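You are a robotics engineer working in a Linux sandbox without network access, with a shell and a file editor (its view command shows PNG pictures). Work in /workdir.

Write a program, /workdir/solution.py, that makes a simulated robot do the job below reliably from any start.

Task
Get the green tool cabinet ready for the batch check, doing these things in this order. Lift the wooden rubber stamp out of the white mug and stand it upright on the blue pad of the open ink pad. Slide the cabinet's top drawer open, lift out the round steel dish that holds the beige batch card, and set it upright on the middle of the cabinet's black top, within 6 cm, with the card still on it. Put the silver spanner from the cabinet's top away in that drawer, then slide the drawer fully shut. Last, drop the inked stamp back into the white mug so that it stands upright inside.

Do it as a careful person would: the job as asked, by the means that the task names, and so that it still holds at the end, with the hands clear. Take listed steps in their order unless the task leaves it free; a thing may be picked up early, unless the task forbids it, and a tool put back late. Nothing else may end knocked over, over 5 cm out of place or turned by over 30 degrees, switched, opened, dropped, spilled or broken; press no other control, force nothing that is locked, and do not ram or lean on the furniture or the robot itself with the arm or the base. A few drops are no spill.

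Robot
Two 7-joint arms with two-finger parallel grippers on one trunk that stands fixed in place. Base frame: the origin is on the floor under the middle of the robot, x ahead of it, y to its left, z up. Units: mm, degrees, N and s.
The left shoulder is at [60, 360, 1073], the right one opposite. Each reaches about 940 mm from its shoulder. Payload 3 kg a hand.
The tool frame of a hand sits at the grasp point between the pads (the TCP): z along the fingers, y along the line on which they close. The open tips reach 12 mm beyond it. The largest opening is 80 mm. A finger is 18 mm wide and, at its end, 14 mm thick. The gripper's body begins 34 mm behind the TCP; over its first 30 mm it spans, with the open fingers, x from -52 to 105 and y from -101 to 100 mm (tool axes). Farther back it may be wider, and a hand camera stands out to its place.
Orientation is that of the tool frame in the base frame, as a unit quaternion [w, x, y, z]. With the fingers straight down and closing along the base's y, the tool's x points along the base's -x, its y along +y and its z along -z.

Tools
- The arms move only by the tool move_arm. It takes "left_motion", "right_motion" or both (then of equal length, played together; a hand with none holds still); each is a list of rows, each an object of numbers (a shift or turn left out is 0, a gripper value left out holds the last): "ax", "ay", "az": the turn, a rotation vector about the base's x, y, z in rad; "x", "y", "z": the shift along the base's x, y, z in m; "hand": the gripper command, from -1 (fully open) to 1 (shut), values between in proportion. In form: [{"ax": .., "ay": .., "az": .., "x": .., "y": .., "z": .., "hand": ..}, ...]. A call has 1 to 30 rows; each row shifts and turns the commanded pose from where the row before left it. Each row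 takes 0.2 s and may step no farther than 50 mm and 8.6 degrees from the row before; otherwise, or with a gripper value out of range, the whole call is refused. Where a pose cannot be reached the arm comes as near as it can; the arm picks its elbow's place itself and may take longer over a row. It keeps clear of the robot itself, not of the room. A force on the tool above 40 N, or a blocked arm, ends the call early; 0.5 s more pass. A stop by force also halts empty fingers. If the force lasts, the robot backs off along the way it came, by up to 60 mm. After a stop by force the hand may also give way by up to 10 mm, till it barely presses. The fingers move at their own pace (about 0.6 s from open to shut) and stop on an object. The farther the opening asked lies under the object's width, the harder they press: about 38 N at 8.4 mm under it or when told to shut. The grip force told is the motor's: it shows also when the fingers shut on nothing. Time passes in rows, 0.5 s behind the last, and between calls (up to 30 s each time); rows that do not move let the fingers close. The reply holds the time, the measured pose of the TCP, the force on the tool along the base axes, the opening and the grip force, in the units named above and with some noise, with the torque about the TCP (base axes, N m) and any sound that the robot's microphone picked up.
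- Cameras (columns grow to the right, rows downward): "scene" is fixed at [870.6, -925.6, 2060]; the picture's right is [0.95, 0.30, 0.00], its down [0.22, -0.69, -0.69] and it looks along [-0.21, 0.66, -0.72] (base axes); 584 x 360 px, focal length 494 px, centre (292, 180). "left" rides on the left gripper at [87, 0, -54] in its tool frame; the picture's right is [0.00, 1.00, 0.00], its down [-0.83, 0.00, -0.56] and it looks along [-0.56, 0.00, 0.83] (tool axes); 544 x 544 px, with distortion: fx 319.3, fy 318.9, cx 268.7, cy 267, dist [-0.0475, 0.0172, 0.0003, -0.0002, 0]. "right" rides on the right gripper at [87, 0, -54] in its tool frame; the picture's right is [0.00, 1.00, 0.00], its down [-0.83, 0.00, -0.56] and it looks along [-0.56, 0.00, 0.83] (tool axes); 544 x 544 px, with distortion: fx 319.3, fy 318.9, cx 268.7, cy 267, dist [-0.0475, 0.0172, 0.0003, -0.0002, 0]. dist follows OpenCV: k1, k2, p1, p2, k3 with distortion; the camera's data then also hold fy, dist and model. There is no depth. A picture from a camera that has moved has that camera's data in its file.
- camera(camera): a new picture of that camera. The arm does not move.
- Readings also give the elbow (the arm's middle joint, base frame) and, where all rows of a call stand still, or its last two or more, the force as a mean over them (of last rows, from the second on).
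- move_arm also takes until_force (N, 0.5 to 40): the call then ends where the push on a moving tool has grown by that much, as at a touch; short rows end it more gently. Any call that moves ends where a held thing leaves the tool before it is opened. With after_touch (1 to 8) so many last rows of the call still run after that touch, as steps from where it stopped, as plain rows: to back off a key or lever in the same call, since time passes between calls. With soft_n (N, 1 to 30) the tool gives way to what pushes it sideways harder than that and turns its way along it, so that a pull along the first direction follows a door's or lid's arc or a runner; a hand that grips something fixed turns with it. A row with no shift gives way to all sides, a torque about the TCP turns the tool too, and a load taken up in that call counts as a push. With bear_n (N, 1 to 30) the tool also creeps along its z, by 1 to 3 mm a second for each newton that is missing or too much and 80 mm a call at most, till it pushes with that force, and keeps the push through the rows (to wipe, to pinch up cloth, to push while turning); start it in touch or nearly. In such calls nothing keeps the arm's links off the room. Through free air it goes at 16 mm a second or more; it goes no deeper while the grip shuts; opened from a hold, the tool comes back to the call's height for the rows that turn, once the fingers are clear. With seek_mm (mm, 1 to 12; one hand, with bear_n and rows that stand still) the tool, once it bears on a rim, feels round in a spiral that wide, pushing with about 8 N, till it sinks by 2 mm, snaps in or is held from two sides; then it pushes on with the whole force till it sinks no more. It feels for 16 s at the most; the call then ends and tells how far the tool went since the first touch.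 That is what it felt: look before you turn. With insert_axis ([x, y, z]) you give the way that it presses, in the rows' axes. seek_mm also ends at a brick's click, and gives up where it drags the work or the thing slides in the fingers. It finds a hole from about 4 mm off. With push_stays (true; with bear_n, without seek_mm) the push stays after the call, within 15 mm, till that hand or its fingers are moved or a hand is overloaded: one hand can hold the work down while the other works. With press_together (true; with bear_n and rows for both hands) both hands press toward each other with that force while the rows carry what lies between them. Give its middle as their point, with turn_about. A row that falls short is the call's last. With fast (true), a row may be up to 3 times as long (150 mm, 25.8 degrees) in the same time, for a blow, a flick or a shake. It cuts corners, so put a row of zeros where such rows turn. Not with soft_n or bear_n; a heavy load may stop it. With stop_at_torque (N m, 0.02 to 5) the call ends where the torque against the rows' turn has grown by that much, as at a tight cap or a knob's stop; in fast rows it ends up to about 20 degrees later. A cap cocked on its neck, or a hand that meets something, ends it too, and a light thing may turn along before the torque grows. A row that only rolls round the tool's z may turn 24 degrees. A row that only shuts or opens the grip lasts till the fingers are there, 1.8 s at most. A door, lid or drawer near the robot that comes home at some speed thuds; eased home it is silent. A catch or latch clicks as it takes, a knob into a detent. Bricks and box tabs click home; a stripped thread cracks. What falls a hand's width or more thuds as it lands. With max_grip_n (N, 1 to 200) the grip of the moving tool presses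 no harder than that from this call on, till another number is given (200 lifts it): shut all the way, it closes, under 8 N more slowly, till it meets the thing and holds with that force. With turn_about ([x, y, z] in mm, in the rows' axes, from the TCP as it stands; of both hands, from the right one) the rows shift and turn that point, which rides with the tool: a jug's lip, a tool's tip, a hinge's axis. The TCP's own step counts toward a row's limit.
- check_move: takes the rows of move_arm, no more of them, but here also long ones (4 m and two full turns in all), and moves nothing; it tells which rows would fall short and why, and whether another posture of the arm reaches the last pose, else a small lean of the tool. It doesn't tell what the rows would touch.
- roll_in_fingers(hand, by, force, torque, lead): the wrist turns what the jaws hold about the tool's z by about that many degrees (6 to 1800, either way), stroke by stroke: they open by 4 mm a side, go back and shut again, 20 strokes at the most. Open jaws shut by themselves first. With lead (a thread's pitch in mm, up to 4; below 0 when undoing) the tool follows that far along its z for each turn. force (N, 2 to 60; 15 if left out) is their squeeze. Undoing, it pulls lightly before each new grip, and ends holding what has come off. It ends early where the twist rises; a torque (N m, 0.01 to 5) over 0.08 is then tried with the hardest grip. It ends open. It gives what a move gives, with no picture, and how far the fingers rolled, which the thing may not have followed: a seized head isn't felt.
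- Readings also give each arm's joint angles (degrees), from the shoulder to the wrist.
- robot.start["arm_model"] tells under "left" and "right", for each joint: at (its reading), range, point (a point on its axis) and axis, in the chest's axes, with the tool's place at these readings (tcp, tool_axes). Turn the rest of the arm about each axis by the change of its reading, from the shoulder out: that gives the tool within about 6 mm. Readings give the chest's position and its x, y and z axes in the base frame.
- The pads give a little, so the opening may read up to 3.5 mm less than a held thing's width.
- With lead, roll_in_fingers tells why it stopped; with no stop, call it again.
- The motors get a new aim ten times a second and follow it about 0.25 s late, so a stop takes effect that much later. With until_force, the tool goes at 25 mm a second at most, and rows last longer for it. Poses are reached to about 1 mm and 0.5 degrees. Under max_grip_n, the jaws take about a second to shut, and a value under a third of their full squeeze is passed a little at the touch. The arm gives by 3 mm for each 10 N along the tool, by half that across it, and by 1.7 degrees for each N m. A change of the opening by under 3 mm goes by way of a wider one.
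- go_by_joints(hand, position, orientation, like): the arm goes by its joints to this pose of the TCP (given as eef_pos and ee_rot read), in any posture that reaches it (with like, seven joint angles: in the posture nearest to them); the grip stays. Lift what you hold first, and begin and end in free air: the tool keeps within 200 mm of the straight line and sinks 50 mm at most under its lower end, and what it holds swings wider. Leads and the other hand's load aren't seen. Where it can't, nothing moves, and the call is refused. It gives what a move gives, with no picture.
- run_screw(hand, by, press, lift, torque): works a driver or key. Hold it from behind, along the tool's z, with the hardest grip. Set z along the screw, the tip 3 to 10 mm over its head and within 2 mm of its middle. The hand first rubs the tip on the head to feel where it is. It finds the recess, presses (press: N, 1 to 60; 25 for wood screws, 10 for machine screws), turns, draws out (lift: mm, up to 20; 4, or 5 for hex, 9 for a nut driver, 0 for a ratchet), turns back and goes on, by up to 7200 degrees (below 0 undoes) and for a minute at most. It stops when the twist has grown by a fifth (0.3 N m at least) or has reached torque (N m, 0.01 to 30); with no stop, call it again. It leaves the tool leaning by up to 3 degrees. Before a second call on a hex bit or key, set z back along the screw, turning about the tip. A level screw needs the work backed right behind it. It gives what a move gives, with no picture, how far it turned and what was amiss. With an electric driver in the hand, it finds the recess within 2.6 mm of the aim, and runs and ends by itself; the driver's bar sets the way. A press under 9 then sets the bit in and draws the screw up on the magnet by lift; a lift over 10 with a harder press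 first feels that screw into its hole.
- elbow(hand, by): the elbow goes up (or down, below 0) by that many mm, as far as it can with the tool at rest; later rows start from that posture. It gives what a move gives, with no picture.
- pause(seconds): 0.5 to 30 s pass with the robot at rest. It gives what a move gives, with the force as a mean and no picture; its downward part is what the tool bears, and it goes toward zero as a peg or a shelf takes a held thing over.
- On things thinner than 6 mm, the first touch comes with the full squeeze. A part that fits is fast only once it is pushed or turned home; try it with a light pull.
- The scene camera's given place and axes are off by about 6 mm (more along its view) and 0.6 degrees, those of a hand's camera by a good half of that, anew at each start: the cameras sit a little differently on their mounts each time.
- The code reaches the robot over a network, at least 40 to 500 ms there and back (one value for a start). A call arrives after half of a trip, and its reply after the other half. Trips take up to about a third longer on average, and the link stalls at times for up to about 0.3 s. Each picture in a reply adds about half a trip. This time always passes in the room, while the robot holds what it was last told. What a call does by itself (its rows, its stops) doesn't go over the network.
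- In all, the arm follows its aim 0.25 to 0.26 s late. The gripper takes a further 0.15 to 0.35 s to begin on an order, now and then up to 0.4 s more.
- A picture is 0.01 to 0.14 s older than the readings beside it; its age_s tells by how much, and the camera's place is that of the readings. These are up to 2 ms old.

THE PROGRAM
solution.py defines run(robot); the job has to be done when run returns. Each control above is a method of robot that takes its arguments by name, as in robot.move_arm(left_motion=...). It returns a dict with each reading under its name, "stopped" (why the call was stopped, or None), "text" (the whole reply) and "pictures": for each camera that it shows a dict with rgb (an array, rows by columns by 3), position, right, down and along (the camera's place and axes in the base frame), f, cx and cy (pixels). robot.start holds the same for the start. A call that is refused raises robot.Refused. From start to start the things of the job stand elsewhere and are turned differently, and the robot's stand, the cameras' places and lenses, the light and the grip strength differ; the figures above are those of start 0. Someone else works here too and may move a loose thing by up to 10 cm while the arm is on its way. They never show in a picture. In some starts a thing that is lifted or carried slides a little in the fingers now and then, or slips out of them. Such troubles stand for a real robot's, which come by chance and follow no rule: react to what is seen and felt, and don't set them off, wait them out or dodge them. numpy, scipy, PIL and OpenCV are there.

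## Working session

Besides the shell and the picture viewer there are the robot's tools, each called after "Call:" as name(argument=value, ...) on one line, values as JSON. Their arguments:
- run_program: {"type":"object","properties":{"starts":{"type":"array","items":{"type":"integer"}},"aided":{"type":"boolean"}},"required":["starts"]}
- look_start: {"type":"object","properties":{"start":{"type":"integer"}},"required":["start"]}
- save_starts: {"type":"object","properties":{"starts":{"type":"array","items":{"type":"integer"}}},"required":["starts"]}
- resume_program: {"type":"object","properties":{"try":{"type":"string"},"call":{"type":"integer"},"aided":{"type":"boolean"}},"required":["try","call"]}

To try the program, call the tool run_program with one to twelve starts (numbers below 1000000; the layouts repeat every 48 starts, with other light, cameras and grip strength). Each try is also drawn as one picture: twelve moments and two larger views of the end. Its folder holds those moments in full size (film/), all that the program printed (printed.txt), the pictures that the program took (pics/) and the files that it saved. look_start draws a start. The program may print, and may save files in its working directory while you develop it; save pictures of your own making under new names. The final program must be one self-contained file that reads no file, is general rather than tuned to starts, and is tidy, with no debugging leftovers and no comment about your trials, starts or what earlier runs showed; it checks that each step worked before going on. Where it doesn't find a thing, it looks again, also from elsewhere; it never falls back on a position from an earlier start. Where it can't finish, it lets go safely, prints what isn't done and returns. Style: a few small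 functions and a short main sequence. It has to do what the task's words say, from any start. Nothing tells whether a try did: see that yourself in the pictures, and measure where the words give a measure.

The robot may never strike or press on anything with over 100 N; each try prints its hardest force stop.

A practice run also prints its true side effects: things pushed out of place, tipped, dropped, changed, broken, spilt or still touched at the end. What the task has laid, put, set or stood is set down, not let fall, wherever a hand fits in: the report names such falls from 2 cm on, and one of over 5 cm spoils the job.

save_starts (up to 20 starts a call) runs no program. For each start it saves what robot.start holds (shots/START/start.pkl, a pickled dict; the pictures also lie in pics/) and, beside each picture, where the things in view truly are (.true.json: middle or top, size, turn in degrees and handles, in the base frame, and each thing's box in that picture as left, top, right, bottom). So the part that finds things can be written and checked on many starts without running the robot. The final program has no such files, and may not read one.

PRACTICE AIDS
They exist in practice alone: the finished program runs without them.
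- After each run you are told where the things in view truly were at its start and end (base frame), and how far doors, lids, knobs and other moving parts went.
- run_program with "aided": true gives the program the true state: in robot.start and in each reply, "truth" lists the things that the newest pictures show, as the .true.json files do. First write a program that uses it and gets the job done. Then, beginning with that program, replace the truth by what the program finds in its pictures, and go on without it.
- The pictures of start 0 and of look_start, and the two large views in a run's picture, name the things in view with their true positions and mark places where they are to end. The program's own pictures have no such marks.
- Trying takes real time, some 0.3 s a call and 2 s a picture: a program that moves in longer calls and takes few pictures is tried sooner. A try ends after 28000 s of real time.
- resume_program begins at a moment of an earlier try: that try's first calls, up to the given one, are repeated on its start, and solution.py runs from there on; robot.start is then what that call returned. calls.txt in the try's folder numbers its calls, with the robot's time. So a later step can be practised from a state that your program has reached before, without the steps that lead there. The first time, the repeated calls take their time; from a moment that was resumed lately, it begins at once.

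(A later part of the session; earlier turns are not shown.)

Call:
run_program(starts=[21,11,40,42,2,13,25,20,1,6,19,47], aided=true)

```text
start 21: the program crashed; ended at 67 s after 33 calls; force stops 0; side effects: stamp is still touched; picture: runs/049_start21/film.png
truly, at the start (base frame, mm): rubber stamp middle [744.0, -250.0, 1003.0], turned 0.0 degrees; ink pad top [933.0, 94.0, 974.0], turned 28.0 degrees; top tool cabinet drawer middle [769.0, -50.0, 872.0], slid to 0.0 (shut 0.0, open 375.0); tool cabinet top top [868.0, -50.0, 960.0], turned -90.0 degrees; spanner middle [736.0, 36.0, 964.0], turned -85.0 degrees; enamel mug middle [759.0, -250.0, 1000.0], turned 0.0 degrees
truly, at the end (base frame, mm): rubber stamp middle [757.0, -143.0, 1093.0], turned 0.0 degrees; ink pad top [933.0, 94.0, 974.0], turned 28.0 degrees; top tool cabinet drawer middle [769.0, -50.0, 872.0], slid to 0.0 (shut 0.0, open 375.0); tool cabinet top top [868.0, -50.0, 960.0], turned -90.0 degrees; spanner middle [736.0, 36.0, 964.0], turned -85.0 degrees; enamel mug middle [759.0, -250.0, 1000.0], turned 0.0 degrees; ink pad middle [916.0, 126.0, 968.0], turned 28.0 degrees; second tool cabinet drawer middle [769.0, -50.0, 779.0], slid to 0.0 (shut 0.0, open 375.0)
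truly, parts that move: top tool cabinet drawer slides from 0 (shut) to 375 (open) mm: 0 at the start, 0 to 0 on the way, 0 at the end; second tool cabinet drawer slides from 0 (shut) to 375 (open) mm: 0 at the start, 0 to 0 on the way, 0 at the end; third tool cabinet drawer slides from 0 (shut) to 375 (open) mm: 0 at the start, 0 to 0 on the way, 0 at the end; fourth tool cabinet drawer slides from 0 (shut) to 375 (open) mm: 0 at the start, 0 to 0 on the way, 0 at the end
Traceback (most recent call last):
  File "solution.py", line 1401, in run
    try: _run(Spy(robot))
         ~~~~^^^^^^^^^^^^
  File "solution.py", line 1323, in run
    left[0][1](job)
    ~~~~~~~~~~^^^^^
  File "solution.py", line 1280, in ink_stamp
    job.bring("stamp", room.on_pad, room.stamp_on_pad, "pad")
    ~~~~~~~~~^^^^^^^^^^^^^^^^^^^^^^^^^^^^^^^^^^^^^^^^^^^^^^^^
  File "solution.py", line 1188, in bring
    laid = self.pick(arm, name, grip, missed) and self.put(arm, name, grip, aims, signs)
                                                  ~~~~~~~~^^^^^^^^^^^^^^^^^^^^^^^^^^^^^^
  File "solution.py", line 1145, in put
    over = self.bring_over(arm, name, grip, aims, signs)
  File "solution.py", line 1117, in bring_over
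    if not self.carry(arm, name, above):
           ~~~~~~~~~~^^^^^^^^^^^^^^^^^^
  File "solution.py", line 1416, in _c
    if name=='stamp': _drop(self,arm,.2)
                      ~~~~~^^^^^^^^^^^^^
  File "solution.py", line 1409, in _drop
    if LEFT[ph] and arm.holds()>10 and _rng.uniform()<p and not job.room.fallen('stamp'):
                                                                ^^^^^^^^^^^^^^^
AttributeError: 'Room' object has no attribute 'fallen'

start 11: the program crashed; ended at 117 s after 58 calls; force stops 0; side effects: stamp is still touched; picture: runs/049_start11/film.png
truly, at the start (base frame, mm): rubber stamp middle [750.0, -190.0, 1003.0], turned 0.0 degrees; ink pad top [977.0, 207.0, 974.0], turned 168.0 degrees; top tool cabinet drawer middle [719.0, -50.0, 872.0], slid to 0.0 (shut 0.0, open 375.0); tool cabinet top top [818.0, -50.0, 960.0], turned -90.0 degrees; spanner middle [709.0, 108.0, 964.0], turned -84.0 degrees; enamel mug middle [765.0, -190.0, 1000.0], turned 0.0 degrees
truly, at the end (base frame, mm): rubber stamp middle [823.0, -59.0, 1114.0], turned 145.0 degrees; ink pad top [977.0, 207.0, 974.0], turned 168.0 degrees; top tool cabinet drawer middle [719.0, -50.0, 872.0], slid to 0.0 (shut 0.0, open 375.0); tool cabinet top top [818.0, -50.0, 960.0], turned -90.0 degrees; spanner middle [709.0, 108.0, 964.0], turned -84.0 degrees; enamel mug middle [765.0, -190.0, 1000.0], turned 0.0 degrees; ink pad middle [969.0, 172.0, 968.0], turned 168.0 degrees; second tool cabinet drawer middle [719.0, -50.0, 779.0], slid to 0.0 (shut 0.0, open 375.0)
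truly, parts that move: top tool cabinet drawer slides from 0 (shut) to 375 (open) mm: 0 at the start, 0 to 0 on the way, 0 at the end; second tool cabinet drawer slides from 0 (shut) to 375 (open) mm: 0 at the start, 0 to 0 on the way, 0 at the end; third tool cabinet drawer slides from 0 (shut) to 375 (open) mm: 0 at the start, 0 to 0 on the way, 0 at the end; fourth tool cabinet drawer slides from 0 (shut) to 375 (open) mm: 0 at the start, 0 to 0 on the way, 0 at the end
Traceback (most recent call last):
  File "solution.py", line 1401, in run
    try: _run(Spy(robot))
         ~~~~^^^^^^^^^^^^
  File "solution.py", line 1323, in run
    left[0][1](job)
    ~~~~~~~~~~^^^^^
  File "solution.py", line 1280, in ink_stamp
    job.bring("stamp", room.on_pad, room.stamp_on_pad, "pad")
    ~~~~~~~~~^^^^^^^^^^^^^^^^^^^^^^^^^^^^^^^^^^^^^^^^^^^^^^^^
  File "solution.py", line 1188, in bring
    laid = self.pick(arm, name, grip, missed) and self.put(arm, name, grip, aims, signs)
                                                  ~~~~~~~~^^^^^^^^^^^^^^^^^^^^^^^^^^^^^^
  File "solution.py", line 1145, in put
    over = self.bring_over(arm, name, grip, aims, signs)
  File "solution.py", line 1117, in bring_over
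    if not self.carry(arm, name, above):
           ~~~~~~~~~~^^^^^^^^^^^^^^^^^^
  File "solution.py", line 1416, in _c
    if name=='stamp': _drop(self,arm,.2)
                      ~~~~~^^^^^^^^^^^^^
  File "solution.py", line 1409, in _drop
    if LEFT[ph] and arm.holds()>10 and _rng.uniform()<p and not job.room.fallen('stamp'):
                                                                ^^^^^^^^^^^^^^^
AttributeError: 'Room' object has no attribute 'fallen'

start 40: the program crashed; ended at 75 s after 37 calls; force stops 0; side effects: stamp is still touched; picture: runs/049_start40/film.png
truly, at the start (base frame, mm): rubber stamp middle [955.0, -177.0, 1003.0], turned 45.0 degrees; ink pad top [876.0, 142.0, 974.0], turned 49.0 degrees; top tool cabinet drawer middle [756.0, -92.0, 872.0], slid to 0.0 (shut 0.0, open 375.0); tool cabinet top top [826.0, -23.0, 960.0], turned -45.0 degrees; spanner middle [600.0, 16.0, 964.0], turned 21.0 degrees; enamel mug middle [965.0, -166.0, 1000.0], turned 45.0 degrees
truly, at the end (base frame, mm): rubber stamp middle [826.0, 33.0, 1109.0], turned 49.0 degrees; ink pad top [876.0, 142.0, 974.0], turned 49.0 degrees; top tool cabinet drawer middle [756.0, -92.0, 872.0], slid to 0.0 (shut 0.0, open 375.0); tool cabinet top top [826.0, -23.0, 960.0], turned -45.0 degrees; spanner middle [600.0, 16.0, 964.0], turned 21.0 degrees; enamel mug middle [964.0, -166.0, 1000.0], turned 45.0 degrees; ink pad middle [849.0, 165.0, 968.0], turned 49.0 degrees; second tool cabinet drawer middle [756.0, -92.0, 779.0], slid to 0.0 (shut 0.0, open 375.0)
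truly, parts that move: top tool cabinet drawer slides from 0 (shut) to 375 (open) mm: 0 at the start, 0 to 0 on the way, 0 at the end; second tool cabinet drawer slides from 0 (shut) to 375 (open) mm: 0 at the start, 0 to 0 on the way, 0 at the end; third tool cabinet drawer slides from 0 (shut) to 375 (open) mm: 0 at the start, 0 to 0 on the way, 0 at the end; fourth tool cabinet drawer slides from 0 (shut) to 375 (open) mm: 0 at the start, 0 to 0 on the way, 0 at the end
Traceback (most recent call last):
  File "solution.py", line 1401, in run
    try: _run(Spy(robot))
         ~~~~^^^^^^^^^^^^
  File "solution.py", line 1323, in run
    left[0][1](job)
    ~~~~~~~~~~^^^^^
  File "solution.py", line 1280, in ink_stamp
    job.bring("stamp", room.on_pad, room.stamp_on_pad, "pad")
    ~~~~~~~~~^^^^^^^^^^^^^^^^^^^^^^^^^^^^^^^^^^^^^^^^^^^^^^^^
  File "solution.py", line 1188, in bring
    laid = self.pick(arm, name, grip, missed) and self.put(arm, name, grip, aims, signs)
                                                  ~~~~~~~~^^^^^^^^^^^^^^^^^^^^^^^^^^^^^^
  File "solution.py", line 1145, in put
    over = self.bring_over(arm, name, grip, aims, signs)
  File "solution.py", line 1117, in bring_over
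    if not self.carry(arm, name, above):
           ~~~~~~~~~~^^^^^^^^^^^^^^^^^^
  File "solution.py", line 1419, in _c
    if name=='stamp': _drop(self,arm,.3)
                      ~~~~~^^^^^^^^^^^^^
  File "solution.py", line 1409, in _drop
    if LEFT[ph] and arm.holds()>10 and _rng.uniform()<p and not job.room.fallen('stamp'):
                                                                ^^^^^^^^^^^^^^^
AttributeError: 'Room' object has no attribute 'fallen'

start 42: the program crashed; ended at 25 s after 14 calls; force stops 0; side effects: stamp is still touched; picture: runs/049_start42/film.png
truly, at the start (base frame, mm): rubber stamp middle [750.0, -264.0, 1003.0], turned 0.0 degrees; ink pad top [939.0, 101.0, 974.0], turned 120.0 degrees; top tool cabinet drawer middle [719.0, -100.0, 872.0], slid to 0.0 (shut 0.0, open 375.0); tool cabinet top top [818.0, -100.0, 960.0], turned -90.0 degrees; spanner middle [712.0, -68.0, 964.0], turned 102.0 degrees; enamel mug middle [765.0, -264.0, 1000.0], turned 0.0 degrees
truly, at the end (base frame, mm): rubber stamp middle [750.0, -264.0, 1093.0], turned 0.0 degrees; ink pad top [939.0, 101.0, 974.0], turned 120.0 degrees; top tool cabinet drawer middle [719.0, -100.0, 872.0], slid to 0.0 (shut 0.0, open 375.0); tool cabinet top top [818.0, -100.0, 960.0], turned -90.0 degrees; spanner middle [712.0, -68.0, 964.0], turned 102.0 degrees; enamel mug middle [765.0, -264.0, 1000.0], turned 0.0 degrees; second tool cabinet drawer middle [719.0, -100.0, 779.0], slid to 0.0 (shut 0.0, open 375.0); ink pad middle [908.0, 83.0, 968.0], turned 120.0 degrees
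truly, parts that move: top tool cabinet drawer slides from 0 (shut) to 375 (open) mm: 0 at the start, 0 to 0 on the way, 0 at the end; second tool cabinet drawer slides from 0 (shut) to 375 (open) mm: 0 at the start, 0 to 0 on the way, 0 at the end; third tool cabinet drawer slides from 0 (shut) to 375 (open) mm: 0 at the start, 0 to 0 on the way, 0 at the end
Traceback (most recent call last):
  File "solution.py", line 1401, in run
    try: _run(Spy(robot))
         ~~~~^^^^^^^^^^^^
  File "solution.py", line 1323, in run
    left[0][1](job)
    ~~~~~~~~~~^^^^^
  File "solution.py", line 1280, in ink_stamp
    job.bring("stamp", room.on_pad, room.stamp_on_pad, "pad")
    ~~~~~~~~~^^^^^^^^^^^^^^^^^^^^^^^^^^^^^^^^^^^^^^^^^^^^^^^^
  File "solution.py", line 1188, in bring
    laid = self.pick(arm, name, grip, missed) and self.put(arm, name, grip, aims, signs)
                                                  ~~~~~~~~^^^^^^^^^^^^^^^^^^^^^^^^^^^^^^
  File "solution.py", line 1145, in put
    over = self.bring_over(arm, name, grip, aims, signs)
  File "solution.py", line 1117, in bring_over
    if not self.carry(arm, name, above):
           ~~~~~~~~~~^^^^^^^^^^^^^^^^^^
  File "solution.py", line 1416, in _c
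    if name=='stamp': _drop(self,arm,.2)
                      ~~~~~^^^^^^^^^^^^^
  File "solution.py", line 1409, in _drop
    if LEFT[ph] and arm.holds()>10 and _rng.uniform()<p and not job.room.fallen('stamp'):
                                                                ^^^^^^^^^^^^^^^
AttributeError: 'Room' object has no attribute 'fallen'

start 2: the program crashed; ended at 319 s after 147 calls; force stops 0; side effects: stamp is still touched; picture: runs/049_start2/film.png
truly, at the start (base frame, mm): rubber stamp middle [761.0, -200.0, 1003.0], turned 0.0 degrees; ink pad top [918.0, 220.0, 974.0], turned 60.0 degrees; top tool cabinet drawer middle [769.0, 0.0, 872.0], slid to 0.0 (shut 0.0, open 375.0); tool cabinet top top [868.0, 0.0, 960.0], turned -90.0 degrees; spanner middle [711.0, 13.0, 964.0], turned 127.0 degrees; enamel mug middle [776.0, -200.0, 1000.0], turned 0.0 degrees
truly, at the end (base frame, mm): rubber stamp middle [760.0, -90.0, 1094.0], turned 0.0 degrees; ink pad top [918.0, 220.0, 974.0], turned 60.0 degrees; top tool cabinet drawer middle [769.0, 0.0, 872.0], slid to -0.0 (shut 0.0, open 375.0); steel parts dish middle [871.0, 3.0, 977.0], turned 19.0 degrees; tool cabinet top top [868.0, 0.0, 960.0], turned -90.0 degrees; enamel mug middle [776.0, -201.0, 1000.0], turned 1.0 degrees; batch card middle [871.0, 3.0, 974.0], turned 20.0 degrees; second tool cabinet drawer middle [769.0, 0.0, 779.0], slid to 0.0 (shut 0.0, open 375.0); ink pad middle [887.0, 238.0, 968.0], turned 60.0 degrees; third tool cabinet drawer middle [769.0, 0.0, 685.0], slid to 0.0 (shut 0.0, open 375.0)
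truly, parts that move: top tool cabinet drawer slides from 0 (shut) to 375 (open) mm: 0 at the start, 0 to 359.1 on the way, -0 at the end; second tool cabinet drawer slides from 0 (shut) to 375 (open) mm: 0 at the start, 0 to 0 on the way, 0 at the end; third tool cabinet drawer slides from 0 (shut) to 375 (open) mm: 0 at the start, 0 to 0 on the way, 0 at the end
Traceback (most recent call last):
  File "solution.py", line 1401, in run
    try: _run(Spy(robot))
         ~~~~^^^^^^^^^^^^
  File "solution.py", line 1323, in run
    left[0][1](job)
    ~~~~~~~~~~^^^^^
  File "solution.py", line 1311, in return_stamp
    job.bring("stamp", job.room.into_mug, job.room.stamp_in_mug, "mug")
    ~~~~~~~~~^^^^^^^^^^^^^^^^^^^^^^^^^^^^^^^^^^^^^^^^^^^^^^^^^^^^^^^^^^
  File "solution.py", line 1188, in bring
    laid = self.pick(arm, name, grip, missed) and self.put(arm, name, grip, aims, signs)
                                                  ~~~~~~~~^^^^^^^^^^^^^^^^^^^^^^^^^^^^^^
  File "solution.py", line 1145, in put
    over = self.bring_over(arm, name, grip, aims, signs)
  File "solution.py", line 1117, in bring_over
    if not self.carry(arm, name, above):
           ~~~~~~~~~~^^^^^^^^^^^^^^^^^^
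  File "solution.py", line 1416, in _c
    if name=='stamp': _drop(self,arm,.2)
                      ~~~~~^^^^^^^^^^^^^
  File "solution.py", line 1409, in _drop
    if LEFT[ph] and arm.holds()>10 and _rng.uniform()<p and not job.room.fallen('stamp'):
                                                                ^^^^^^^^^^^^^^^
AttributeError: 'Room' object has no attribute 'fallen'

start 13: the program crashed; ended at 110 s after 60 calls; force stops 0; side effects: stamp is still touched; picture: runs/049_start13/film.png
truly, at the start (base frame, mm): rubber stamp middle [850.0, -191.0, 1003.0], turned 0.0 degrees; ink pad top [862.0, 254.0, 974.0], turned -25.0 degrees; top tool cabinet drawer middle [819.0, 50.0, 872.0], slid to 0.0 (shut 0.0, open 375.0); tool cabinet top top [918.0, 50.0, 960.0], turned -90.0 degrees; spanner middle [790.0, 46.0, 964.0], turned -63.0 degrees; enamel mug middle [865.0, -191.0, 1000.0], turned 0.0 degrees
truly, at the end (base frame, mm): rubber stamp middle [798.0, -100.0, 1093.0], turned -60.0 degrees; ink pad top [862.0, 254.0, 974.0], turned -25.0 degrees; top tool cabinet drawer middle [819.0, 50.0, 872.0], slid to 0.0 (shut 0.0, open 375.0); tool cabinet top top [918.0, 50.0, 960.0], turned -90.0 degrees; spanner middle [790.0, 46.0, 964.0], turned -63.0 degrees; enamel mug middle [866.0, -194.0, 1000.0], turned 0.0 degrees; second tool cabinet drawer middle [819.0, 50.0, 779.0], slid to 0.0 (shut 0.0, open 375.0); ink pad middle [877.0, 287.0, 968.0], turned -25.0 degrees; rubber mallet middle [470.0, -728.0, 929.0], turned 85.0 degrees
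truly, parts that move: top tool cabinet drawer slides from 0 (shut) to 375 (open) mm: 0 at the start, 0 to 0 on the way, 0 at the end; second tool cabinet drawer slides from 0 (shut) to 375 (open) mm: 0 at the start, 0 to 0 on the way, 0 at the end; third tool cabinet drawer slides from 0 (shut) to 375 (open) mm: 0 at the start, 0 to 0 on the way, 0 at the end
Traceback (most recent call last):
  File "solution.py", line 1401, in run
    try: _run(Spy(robot))
         ~~~~^^^^^^^^^^^^
  File "solution.py", line 1323, in run
    left[0][1](job)
    ~~~~~~~~~~^^^^^
  File "solution.py", line 1280, in ink_stamp
    job.bring("stamp", room.on_pad, room.stamp_on_pad, "pad")
    ~~~~~~~~~^^^^^^^^^^^^^^^^^^^^^^^^^^^^^^^^^^^^^^^^^^^^^^^^
  File "solution.py", line 1188, in bring
    laid = self.pick(arm, name, grip, missed) and self.put(arm, name, grip, aims, signs)
                                                  ~~~~~~~~^^^^^^^^^^^^^^^^^^^^^^^^^^^^^^
  File "solution.py", line 1145, in put
    over = self.bring_over(arm, name, grip, aims, signs)
  File "solution.py", line 1117, in bring_over
    if not self.carry(arm, name, above):
           ~~~~~~~~~~^^^^^^^^^^^^^^^^^^
  File "solution.py", line 1416, in _c
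    if name=='stamp': _drop(self,arm,.2)
                      ~~~~~^^^^^^^^^^^^^
  File "solution.py", line 1409, in _drop
    if LEFT[ph] and arm.holds()>10 and _rng.uniform()<p and not job.room.fallen('stamp'):
                                                                ^^^^^^^^^^^^^^^
AttributeError: 'Room' object has no attribute 'fallen'

start 25: the program crashed; ended at 358 s after 158 calls; force stops 0; side effects: stamp is still touched; picture: runs/049_start25/film.png
truly, at the start (base frame, mm): rubber stamp middle [720.0, -300.0, 1003.0], turned 0.0 degrees; ink pad top [890.0, 102.0, 974.0], turned 73.0 degrees; top tool cabinet drawer middle [719.0, -100.0, 872.0], slid to 0.0 (shut 0.0, open 375.0); tool cabinet top top [818.0, -100.0, 960.0], turned -90.0 degrees; spanner middle [616.0, -170.0, 964.0], turned -83.0 degrees; enamel mug middle [735.0, -300.0, 1000.0], turned 0.0 degrees
truly, at the end (base frame, mm): rubber stamp middle [673.0, 42.0, 1123.0], turned -120.0 degrees; ink pad top [890.0, 103.0, 974.0], turned 73.0 degrees; top tool cabinet drawer middle [719.0, -100.0, 872.0], slid to -0.0 (shut 0.0, open 375.0); steel parts dish middle [814.0, -100.0, 977.0], turned 120.0 degrees; tool cabinet top top [818.0, -100.0, 960.0], turned -90.0 degrees; enamel mug middle [735.0, -300.0, 1000.0], turned 0.0 degrees; ink pad middle [855.0, 113.0, 968.0], turned 73.0 degrees; batch card middle [814.0, -100.0, 974.0], turned 120.0 degrees; second tool cabinet drawer middle [719.0, -100.0, 779.0], slid to 0.0 (shut 0.0, open 375.0)
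truly, parts that move: top tool cabinet drawer slides from 0 (shut) to 375 (open) mm: 0 at the start, 0 to 365.7 on the way, -0 at the end; second tool cabinet drawer slides from 0 (shut) to 375 (open) mm: 0 at the start, 0 to 0 on the way, 0 at the end; third tool cabinet drawer slides from 0 (shut) to 375 (open) mm: 0 at the start, 0 to 0 on the way, 0 at the end; fourth tool cabinet drawer slides from 0 (shut) to 375 (open) mm: 0 at the start, 0 to 0 on the way, 0 at the end
Traceback (most recent call last):
  File "solution.py", line 1401, in run
    try: _run(Spy(robot))
         ~~~~^^^^^^^^^^^^
  File "solution.py", line 1323, in run
    left[0][1](job)
    ~~~~~~~~~~^^^^^
  File "solution.py", line 1311, in return_stamp
    job.bring("stamp", job.room.into_mug, job.room.stamp_in_mug, "mug")
    ~~~~~~~~~^^^^^^^^^^^^^^^^^^^^^^^^^^^^^^^^^^^^^^^^^^^^^^^^^^^^^^^^^^
  File "solution.py", line 1188, in bring
    laid = self.pick(arm, name, grip, missed) and self.put(arm, name, grip, aims, signs)
                                                  ~~~~~~~~^^^^^^^^^^^^^^^^^^^^^^^^^^^^^^
  File "solution.py", line 1145, in put
    over = self.bring_over(arm, name, grip, aims, signs)
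  File "solution.py", line 1117, in bring_over
    if not self.carry(arm, name, above):
           ~~~~~~~~~~^^^^^^^^^^^^^^^^^^
  File "solution.py", line 1419, in _c
    if name=='stamp': _drop(self,arm,.3)
                      ~~~~~^^^^^^^^^^^^^
  File "solution.py", line 1409, in _drop
    if LEFT[ph] and arm.holds()>10 and _rng.uniform()<p and not job.room.fallen('stamp'):
                                                                ^^^^^^^^^^^^^^^
AttributeError: 'Room' object has no attribute 'fallen'

start 20: the program crashed; ended at 73 s after 37 calls; force stops 0; side effects: stamp is still touched; picture: runs/049_start20/film.png
truly, at the start (base frame, mm): rubber stamp middle [898.0, -50.0, 1003.0], turned 45.0 degrees; ink pad top [815.0, 305.0, 974.0], turned 101.0 degrees; top tool cabinet drawer middle [756.0, 49.0, 872.0], slid to 0.0 (shut 0.0, open 375.0); tool cabinet top top [826.0, 119.0, 960.0], turned -45.0 degrees; spanner middle [583.0, 160.0, 964.0], turned 121.0 degrees; enamel mug middle [909.0, -39.0, 1000.0], turned 45.0 degrees
truly, at the end (base frame, mm): rubber stamp middle [678.0, 55.0, 1116.0], turned -43.0 degrees; ink pad top [815.0, 305.0, 974.0], turned 101.0 degrees; top tool cabinet drawer middle [756.0, 49.0, 872.0], slid to 0.0 (shut 0.0, open 375.0); tool cabinet top top [826.0, 119.0, 960.0], turned -45.0 degrees; spanner middle [583.0, 160.0, 964.0], turned 121.0 degrees; enamel mug middle [908.0, -41.0, 1000.0], turned 45.0 degrees; ink pad middle [780.0, 298.0, 968.0], turned 101.0 degrees; second tool cabinet drawer middle [756.0, 49.0, 779.0], slid to 0.0 (shut 0.0, open 375.0); third tool cabinet drawer middle [756.0, 49.0, 685.0], slid to 0.0 (shut 0.0, open 375.0)
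truly, parts that move: top tool cabinet drawer slides from 0 (shut) to 375 (open) mm: 0 at the start, 0 to 0 on the way, 0 at the end; second tool cabinet drawer slides from 0 (shut) to 375 (open) mm: 0 at the start, 0 to 0 on the way, 0 at the end; third tool cabinet drawer slides from 0 (shut) to 375 (open) mm: 0 at the start, 0 to 0 on the way, 0 at the end; fourth tool cabinet drawer slides from 0 (shut) to 375 (open) mm: 0 at the start, 0 to 0 on the way, 0 at the end
Traceback (most recent call last):
  File "solution.py", line 1401, in run
    try: _run(Spy(robot))
         ~~~~^^^^^^^^^^^^
  File "solution.py", line 1323, in run
    left[0][1](job)
    ~~~~~~~~~~^^^^^
  File "solution.py", line 1280, in ink_stamp
    job.bring("stamp", room.on_pad, room.stamp_on_pad, "pad")
    ~~~~~~~~~^^^^^^^^^^^^^^^^^^^^^^^^^^^^^^^^^^^^^^^^^^^^^^^^
  File "solution.py", line 1188, in bring
    laid = self.pick(arm, name, grip, missed) and self.put(arm, name, grip, aims, signs)
                                                  ~~~~~~~~^^^^^^^^^^^^^^^^^^^^^^^^^^^^^^
  File "solution.py", line 1145, in put
    over = self.bring_over(arm, name, grip, aims, signs)
  File "solution.py", line 1117, in bring_over
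    if not self.carry(arm, name, above):
           ~~~~~~~~~~^^^^^^^^^^^^^^^^^^
  File "solution.py", line 1419, in _c
    if name=='stamp': _drop(self,arm,.3)
                      ~~~~~^^^^^^^^^^^^^
  File "solution.py", line 1409, in _drop
    if LEFT[ph] and arm.holds()>10 and _rng.uniform()<p and not job.room.fallen('stamp'):
                                                                ^^^^^^^^^^^^^^^
AttributeError: 'Room' object has no attribute 'fallen'

start 1: the program crashed; ended at 29 s after 16 calls; force stops 0; side effects: stamp is still touched; picture: runs/049_start1/film.png
truly, at the start (base frame, mm): rubber stamp middle [790.0, -300.0, 1003.0], turned 0.0 degrees; ink pad top [916.0, 38.0, 974.0], turned -76.0 degrees; top tool cabinet drawer middle [719.0, -100.0, 872.0], slid to 0.0 (shut 0.0, open 375.0); tool cabinet top top [818.0, -100.0, 960.0], turned -90.0 degrees; spanner middle [723.0, 41.0, 964.0], turned -11.0 degrees; enamel mug middle [805.0, -300.0, 1000.0], turned 0.0 degrees
truly, at the end (base frame, mm): rubber stamp middle [789.0, -299.0, 1093.0], turned 0.0 degrees; ink pad top [916.0, 38.0, 974.0], turned -76.0 degrees; top tool cabinet drawer middle [719.0, -100.0, 872.0], slid to 0.0 (shut 0.0, open 375.0); tool cabinet top top [818.0, -100.0, 960.0], turned -90.0 degrees; spanner middle [723.0, 41.0, 964.0], turned -11.0 degrees; enamel mug middle [805.0, -300.0, 1000.0], turned 0.0 degrees; ink pad middle [951.0, 47.0, 968.0], turned -76.0 degrees; second tool cabinet drawer middle [719.0, -100.0, 779.0], slid to 0.0 (shut 0.0, open 375.0)
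truly, parts that move: top tool cabinet drawer slides from 0 (shut) to 375 (open) mm: 0 at the start, 0 to 0 on the way, 0 at the end; second tool cabinet drawer slides from 0 (shut) to 375 (open) mm: 0 at the start, 0 to 0 on the way, 0 at the end; third tool cabinet drawer slides from 0 (shut) to 375 (open) mm: 0 at the start, 0 to 0 on the way, 0 at the end
Traceback (most recent call last):
  File "solution.py", line 1401, in run
    try: _run(Spy(robot))
         ~~~~^^^^^^^^^^^^
  File "solution.py", line 1323, in run
    left[0][1](job)
    ~~~~~~~~~~^^^^^
  File "solution.py", line 1280, in ink_stamp
    job.bring("stamp", room.on_pad, room.stamp_on_pad, "pad")
    ~~~~~~~~~^^^^^^^^^^^^^^^^^^^^^^^^^^^^^^^^^^^^^^^^^^^^^^^^
  File "solution.py", line 1188, in bring
    laid = self.pick(arm, name, grip, missed) and self.put(arm, name, grip, aims, signs)
                                                  ~~~~~~~~^^^^^^^^^^^^^^^^^^^^^^^^^^^^^^
  File "solution.py", line 1145, in put
    over = self.bring_over(arm, name, grip, aims, signs)
  File "solution.py", line 1117, in bring_over
    if not self.carry(arm, name, above):
           ~~~~~~~~~~^^^^^^^^^^^^^^^^^^
  File "solution.py", line 1416, in _c
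    if name=='stamp': _drop(self,arm,.2)
                      ~~~~~^^^^^^^^^^^^^
  File "solution.py", line 1409, in _drop
    if LEFT[ph] and arm.holds()>10 and _rng.uniform()<p and not job.room.fallen('stamp'):
                                                                ^^^^^^^^^^^^^^^
AttributeError: 'Room' object has no attribute 'fallen'

start 6: the program crashed; ended at 43 s after 25 calls; force stops 0; side effects: stamp is still touched; picture: runs/049_start6/film.png
truly, at the start (base frame, mm): rubber stamp middle [800.0, -250.0, 1003.0], turned 0.0 degrees; ink pad top [726.0, 115.0, 974.0], turned -111.0 degrees; top tool cabinet drawer middle [719.0, -50.0, 872.0], slid to 0.0 (shut 0.0, open 375.0); tool cabinet top top [818.0, -50.0, 960.0], turned -90.0 degrees; spanner middle [642.0, -77.0, 964.0], turned -110.0 degrees; enamel mug middle [815.0, -250.0, 1000.0], turned 0.0 degrees; ink pad middle [760.0, 102.0, 968.0], turned -111.0 degrees
truly, at the end (base frame, mm): rubber stamp middle [800.0, -248.0, 1091.0], turned 0.0 degrees; ink pad top [726.0, 115.0, 974.0], turned -111.0 degrees; top tool cabinet drawer middle [719.0, -50.0, 872.0], slid to 0.0 (shut 0.0, open 375.0); tool cabinet top top [818.0, -50.0, 960.0], turned -90.0 degrees; spanner middle [642.0, -77.0, 964.0], turned -110.0 degrees; enamel mug middle [815.0, -250.0, 1000.0], turned 0.0 degrees; ink pad middle [760.0, 102.0, 968.0], turned -111.0 degrees; second tool cabinet drawer middle [719.0, -50.0, 779.0], slid to 0.0 (shut 0.0, open 375.0)
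truly, parts that move: top tool cabinet drawer slides from 0 (shut) to 375 (open) mm: 0 at the start, 0 to 0 on the way, 0 at the end; second tool cabinet drawer slides from 0 (shut) to 375 (open) mm: 0 at the start, 0 to 0 on the way, 0 at the end; third tool cabinet drawer slides from 0 (shut) to 375 (open) mm: 0 at the start, 0 to 0 on the way, 0 at the end
Traceback (most recent call last):
  File "solution.py", line 1401, in run
    try: _run(Spy(robot))
         ~~~~^^^^^^^^^^^^
  File "solution.py", line 1323, in run
    left[0][1](job)
    ~~~~~~~~~~^^^^^
  File "solution.py", line 1280, in ink_stamp
    job.bring("stamp", room.on_pad, room.stamp_on_pad, "pad")
    ~~~~~~~~~^^^^^^^^^^^^^^^^^^^^^^^^^^^^^^^^^^^^^^^^^^^^^^^^
  File "solution.py", line 1188, in bring
    laid = self.pick(arm, name, grip, missed) and self.put(arm, name, grip, aims, signs)
                                                  ~~~~~~~~^^^^^^^^^^^^^^^^^^^^^^^^^^^^^^
  File "solution.py", line 1145, in put
    over = self.bring_over(arm, name, grip, aims, signs)
  File "solution.py", line 1117, in bring_over
    if not self.carry(arm, name, above):
           ~~~~~~~~~~^^^^^^^^^^^^^^^^^^
  File "solution.py", line 1416, in _c
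    if name=='stamp': _drop(self,arm,.2)
                      ~~~~~^^^^^^^^^^^^^
  File "solution.py", line 1409, in _drop
    if LEFT[ph] and arm.holds()>10 and _rng.uniform()<p and not job.room.fallen('stamp'):
                                                                ^^^^^^^^^^^^^^^
AttributeError: 'Room' object has no attribute 'fallen'

start 19: the program ran to its end; ended at 297 s after 117 calls; force stops 0; side effects: none; picture: runs/049_start19/film.png
truly, at the start (base frame, mm): rubber stamp middle [791.0, 340.0, 1003.0], turned 45.0 degrees; ink pad top [705.0, 738.0, 974.0], turned 117.0 degrees; top tool cabinet drawer middle [685.0, 402.0, 872.0], slid to 0.0 (shut 0.0, open 375.0); tool cabinet top top [755.0, 472.0, 960.0], turned -45.0 degrees; spanner middle [668.0, 527.0, 964.0], turned 41.0 degrees; enamel mug middle [802.0, 351.0, 1000.0], turned 45.0 degrees
truly, at the end (base frame, mm): rubber stamp middle [792.0, 343.0, 1003.0], turned 46.0 degrees; ink pad top [705.0, 738.0, 974.0], turned 117.0 degrees; top tool cabinet drawer middle [685.0, 402.0, 872.0], slid to -0.0 (shut 0.0, open 375.0); steel parts dish middle [753.0, 473.0, 977.0], turned -136.0 degrees; tool cabinet top top [755.0, 472.0, 960.0], turned -45.0 degrees; enamel mug middle [802.0, 351.0, 1000.0], turned 45.0 degrees
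truly, parts that move: top tool cabinet drawer slides from 0 (shut) to 375 (open) mm: 0 at the start, 0 to 366.1 on the way, -0 at the end; second tool cabinet drawer slides from 0 (shut) to 375 (open) mm: 0 at the start, 0 to 0 on the way, 0 at the end; third tool cabinet drawer slides from 0 (shut) to 375 (open) mm: 0 at the start, 0 to 0 on the way, 0 at the end; fourth tool cabinet drawer slides from 0 (shut) to 375 (open) mm: 0 at the start, 0 to 0 on the way, 0 at the end

start 47: the program crashed; ended at 23 s after 14 calls; force stops 0; side effects: stamp is still touched; picture: runs/049_start47/film.png
truly, at the start (base frame, mm): rubber stamp middle [733.0, 450.0, 1003.0], turned 45.0 degrees; ink pad top [454.0, 728.0, 974.0], turned -113.0 degrees; top tool cabinet drawer middle [544.0, 544.0, 872.0], slid to 0.0 (shut 0.0, open 375.0); tool cabinet top top [614.0, 614.0, 960.0], turned -45.0 degrees; spanner middle [557.0, 456.0, 964.0], turned -2.0 degrees; enamel mug middle [743.0, 460.0, 1000.0], turned 45.0 degrees; ink pad middle [487.0, 714.0, 968.0], turned -113.0 degrees
truly, at the end (base frame, mm): rubber stamp middle [731.0, 450.0, 1093.0], turned 45.0 degrees; ink pad top [454.0, 728.0, 974.0], turned -113.0 degrees; top tool cabinet drawer middle [544.0, 544.0, 872.0], slid to 0.0 (shut 0.0, open 375.0); tool cabinet top top [614.0, 614.0, 960.0], turned -45.0 degrees; spanner middle [557.0, 456.0, 964.0], turned -2.0 degrees; enamel mug middle [743.0, 460.0, 1000.0], turned 45.0 degrees; ink pad middle [487.0, 714.0, 968.0], turned -113.0 degrees; green sole unit middle [423.0, -635.0, 921.0], turned 135.0 degrees
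truly, parts that move: top tool cabinet drawer slides from 0 (shut) to 375 (open) mm: 0 at the start, 0 to 0 on the way, 0 at the end; second tool cabinet drawer slides from 0 (shut) to 375 (open) mm: 0 at the start, 0 to 0 on the way, 0 at the end; third tool cabinet drawer slides from 0 (shut) to 375 (open) mm: 0 at the start, 0 to 0 on the way, 0 at the end
Traceback (most recent call last):
  File "solution.py", line 1401, in run
    try: _run(Spy(robot))
         ~~~~^^^^^^^^^^^^
  File "solution.py", line 1323, in run
    left[0][1](job)
    ~~~~~~~~~~^^^^^
  File "solution.py", line 1280, in ink_stamp
    job.bring("stamp", room.on_pad, room.stamp_on_pad, "pad")
    ~~~~~~~~~^^^^^^^^^^^^^^^^^^^^^^^^^^^^^^^^^^^^^^^^^^^^^^^^
  File "solution.py", line 1188, in bring
    laid = self.pick(arm, name, grip, missed) and self.put(arm, name, grip, aims, signs)
                                                  ~~~~~~~~^^^^^^^^^^^^^^^^^^^^^^^^^^^^^^
  File "solution.py", line 1145, in put
    over = self.bring_over(arm, name, grip, aims, signs)
  File "solution.py", line 1117, in bring_over
    if not self.carry(arm, name, above):
           ~~~~~~~~~~^^^^^^^^^^^^^^^^^^
  File "solution.py", line 1416, in _c
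    if name=='stamp': _drop(self,arm,.2)
                      ~~~~~^^^^^^^^^^^^^
  File "solution.py", line 1409, in _drop
    if LEFT[ph] and arm.holds()>10 and _rng.uniform()<p and not job.room.fallen('stamp'):
                                                                ^^^^^^^^^^^^^^^
AttributeError: 'Room' object has no attribute 'fallen'
```

```bash
cd /workdir && cat dev/slips.py && cat dev/build.sh dev/final.sh && wc -l src/*
```

```text
# ---- dev: in the real job, let the stamp fall now and then
import os
_rng=np.random.default_rng(int.from_bytes(os.urandom(4),'little')); LEFT={'ink':2,'back':2}
def _drop(job,arm,p):
    ph='back' if 'dish' in job.room.things else 'ink'
    if LEFT[ph] and arm.holds()>10 and _rng.uniform()<p and not job.room.fallen('stamp'):
        LEFT[ph]-=1
        tilt=turn('z',_rng.uniform(0,360)); tilt=tilt@turn('x',14)@tilt.T; t=arm.aim.copy(); t[:3,:3]=tilt[:3,:3]@t[:3,:3]
        if arm.wrist(t)[1]>2 and clearance(arm.body(t),job.room.obstacles(['stamp'])+job.room.surfaces())>5: arm.move(t)
        arm.grip(50); arm.grip(0); log('plan DROP',show(arm.aim))
_carry=Job.carry
def _c(self,arm,name,goal):
    if name=='stamp': _drop(self,arm,.2)
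    if not self.holding(arm,name): return False
    _carry(self,arm,name,goal)
    if name=='stamp': _drop(self,arm,.3)
    return self.holding(arm,name)
Job.carry=_c
cd /workdir; cat src/a_head.py src/b_eyes.py src/c_arm.py src/d_plan.py src/e_job.py dev/harness.py $1 > solution.py; python3 -c "import solution"
cd /workdir; cat src/a_head.py src/b_eyes.py src/c_arm.py src/d_plan.py src/e_job.py | grep -v '^ *log(' | python3 -c "
import sys,re; print(re.sub(r'\n{4,}','\n\n\n',sys.stdin.read()).rstrip())" > solution.py; python3 -c "import solution"; wc solution.py; grep -n "log(" solution.py | grep -v np.log
  109 src/a_head.py
  388 src/b_eyes.py
  189 src/c_arm.py
  305 src/d_plan.py
  337 src/e_job.py
 1328 total
```

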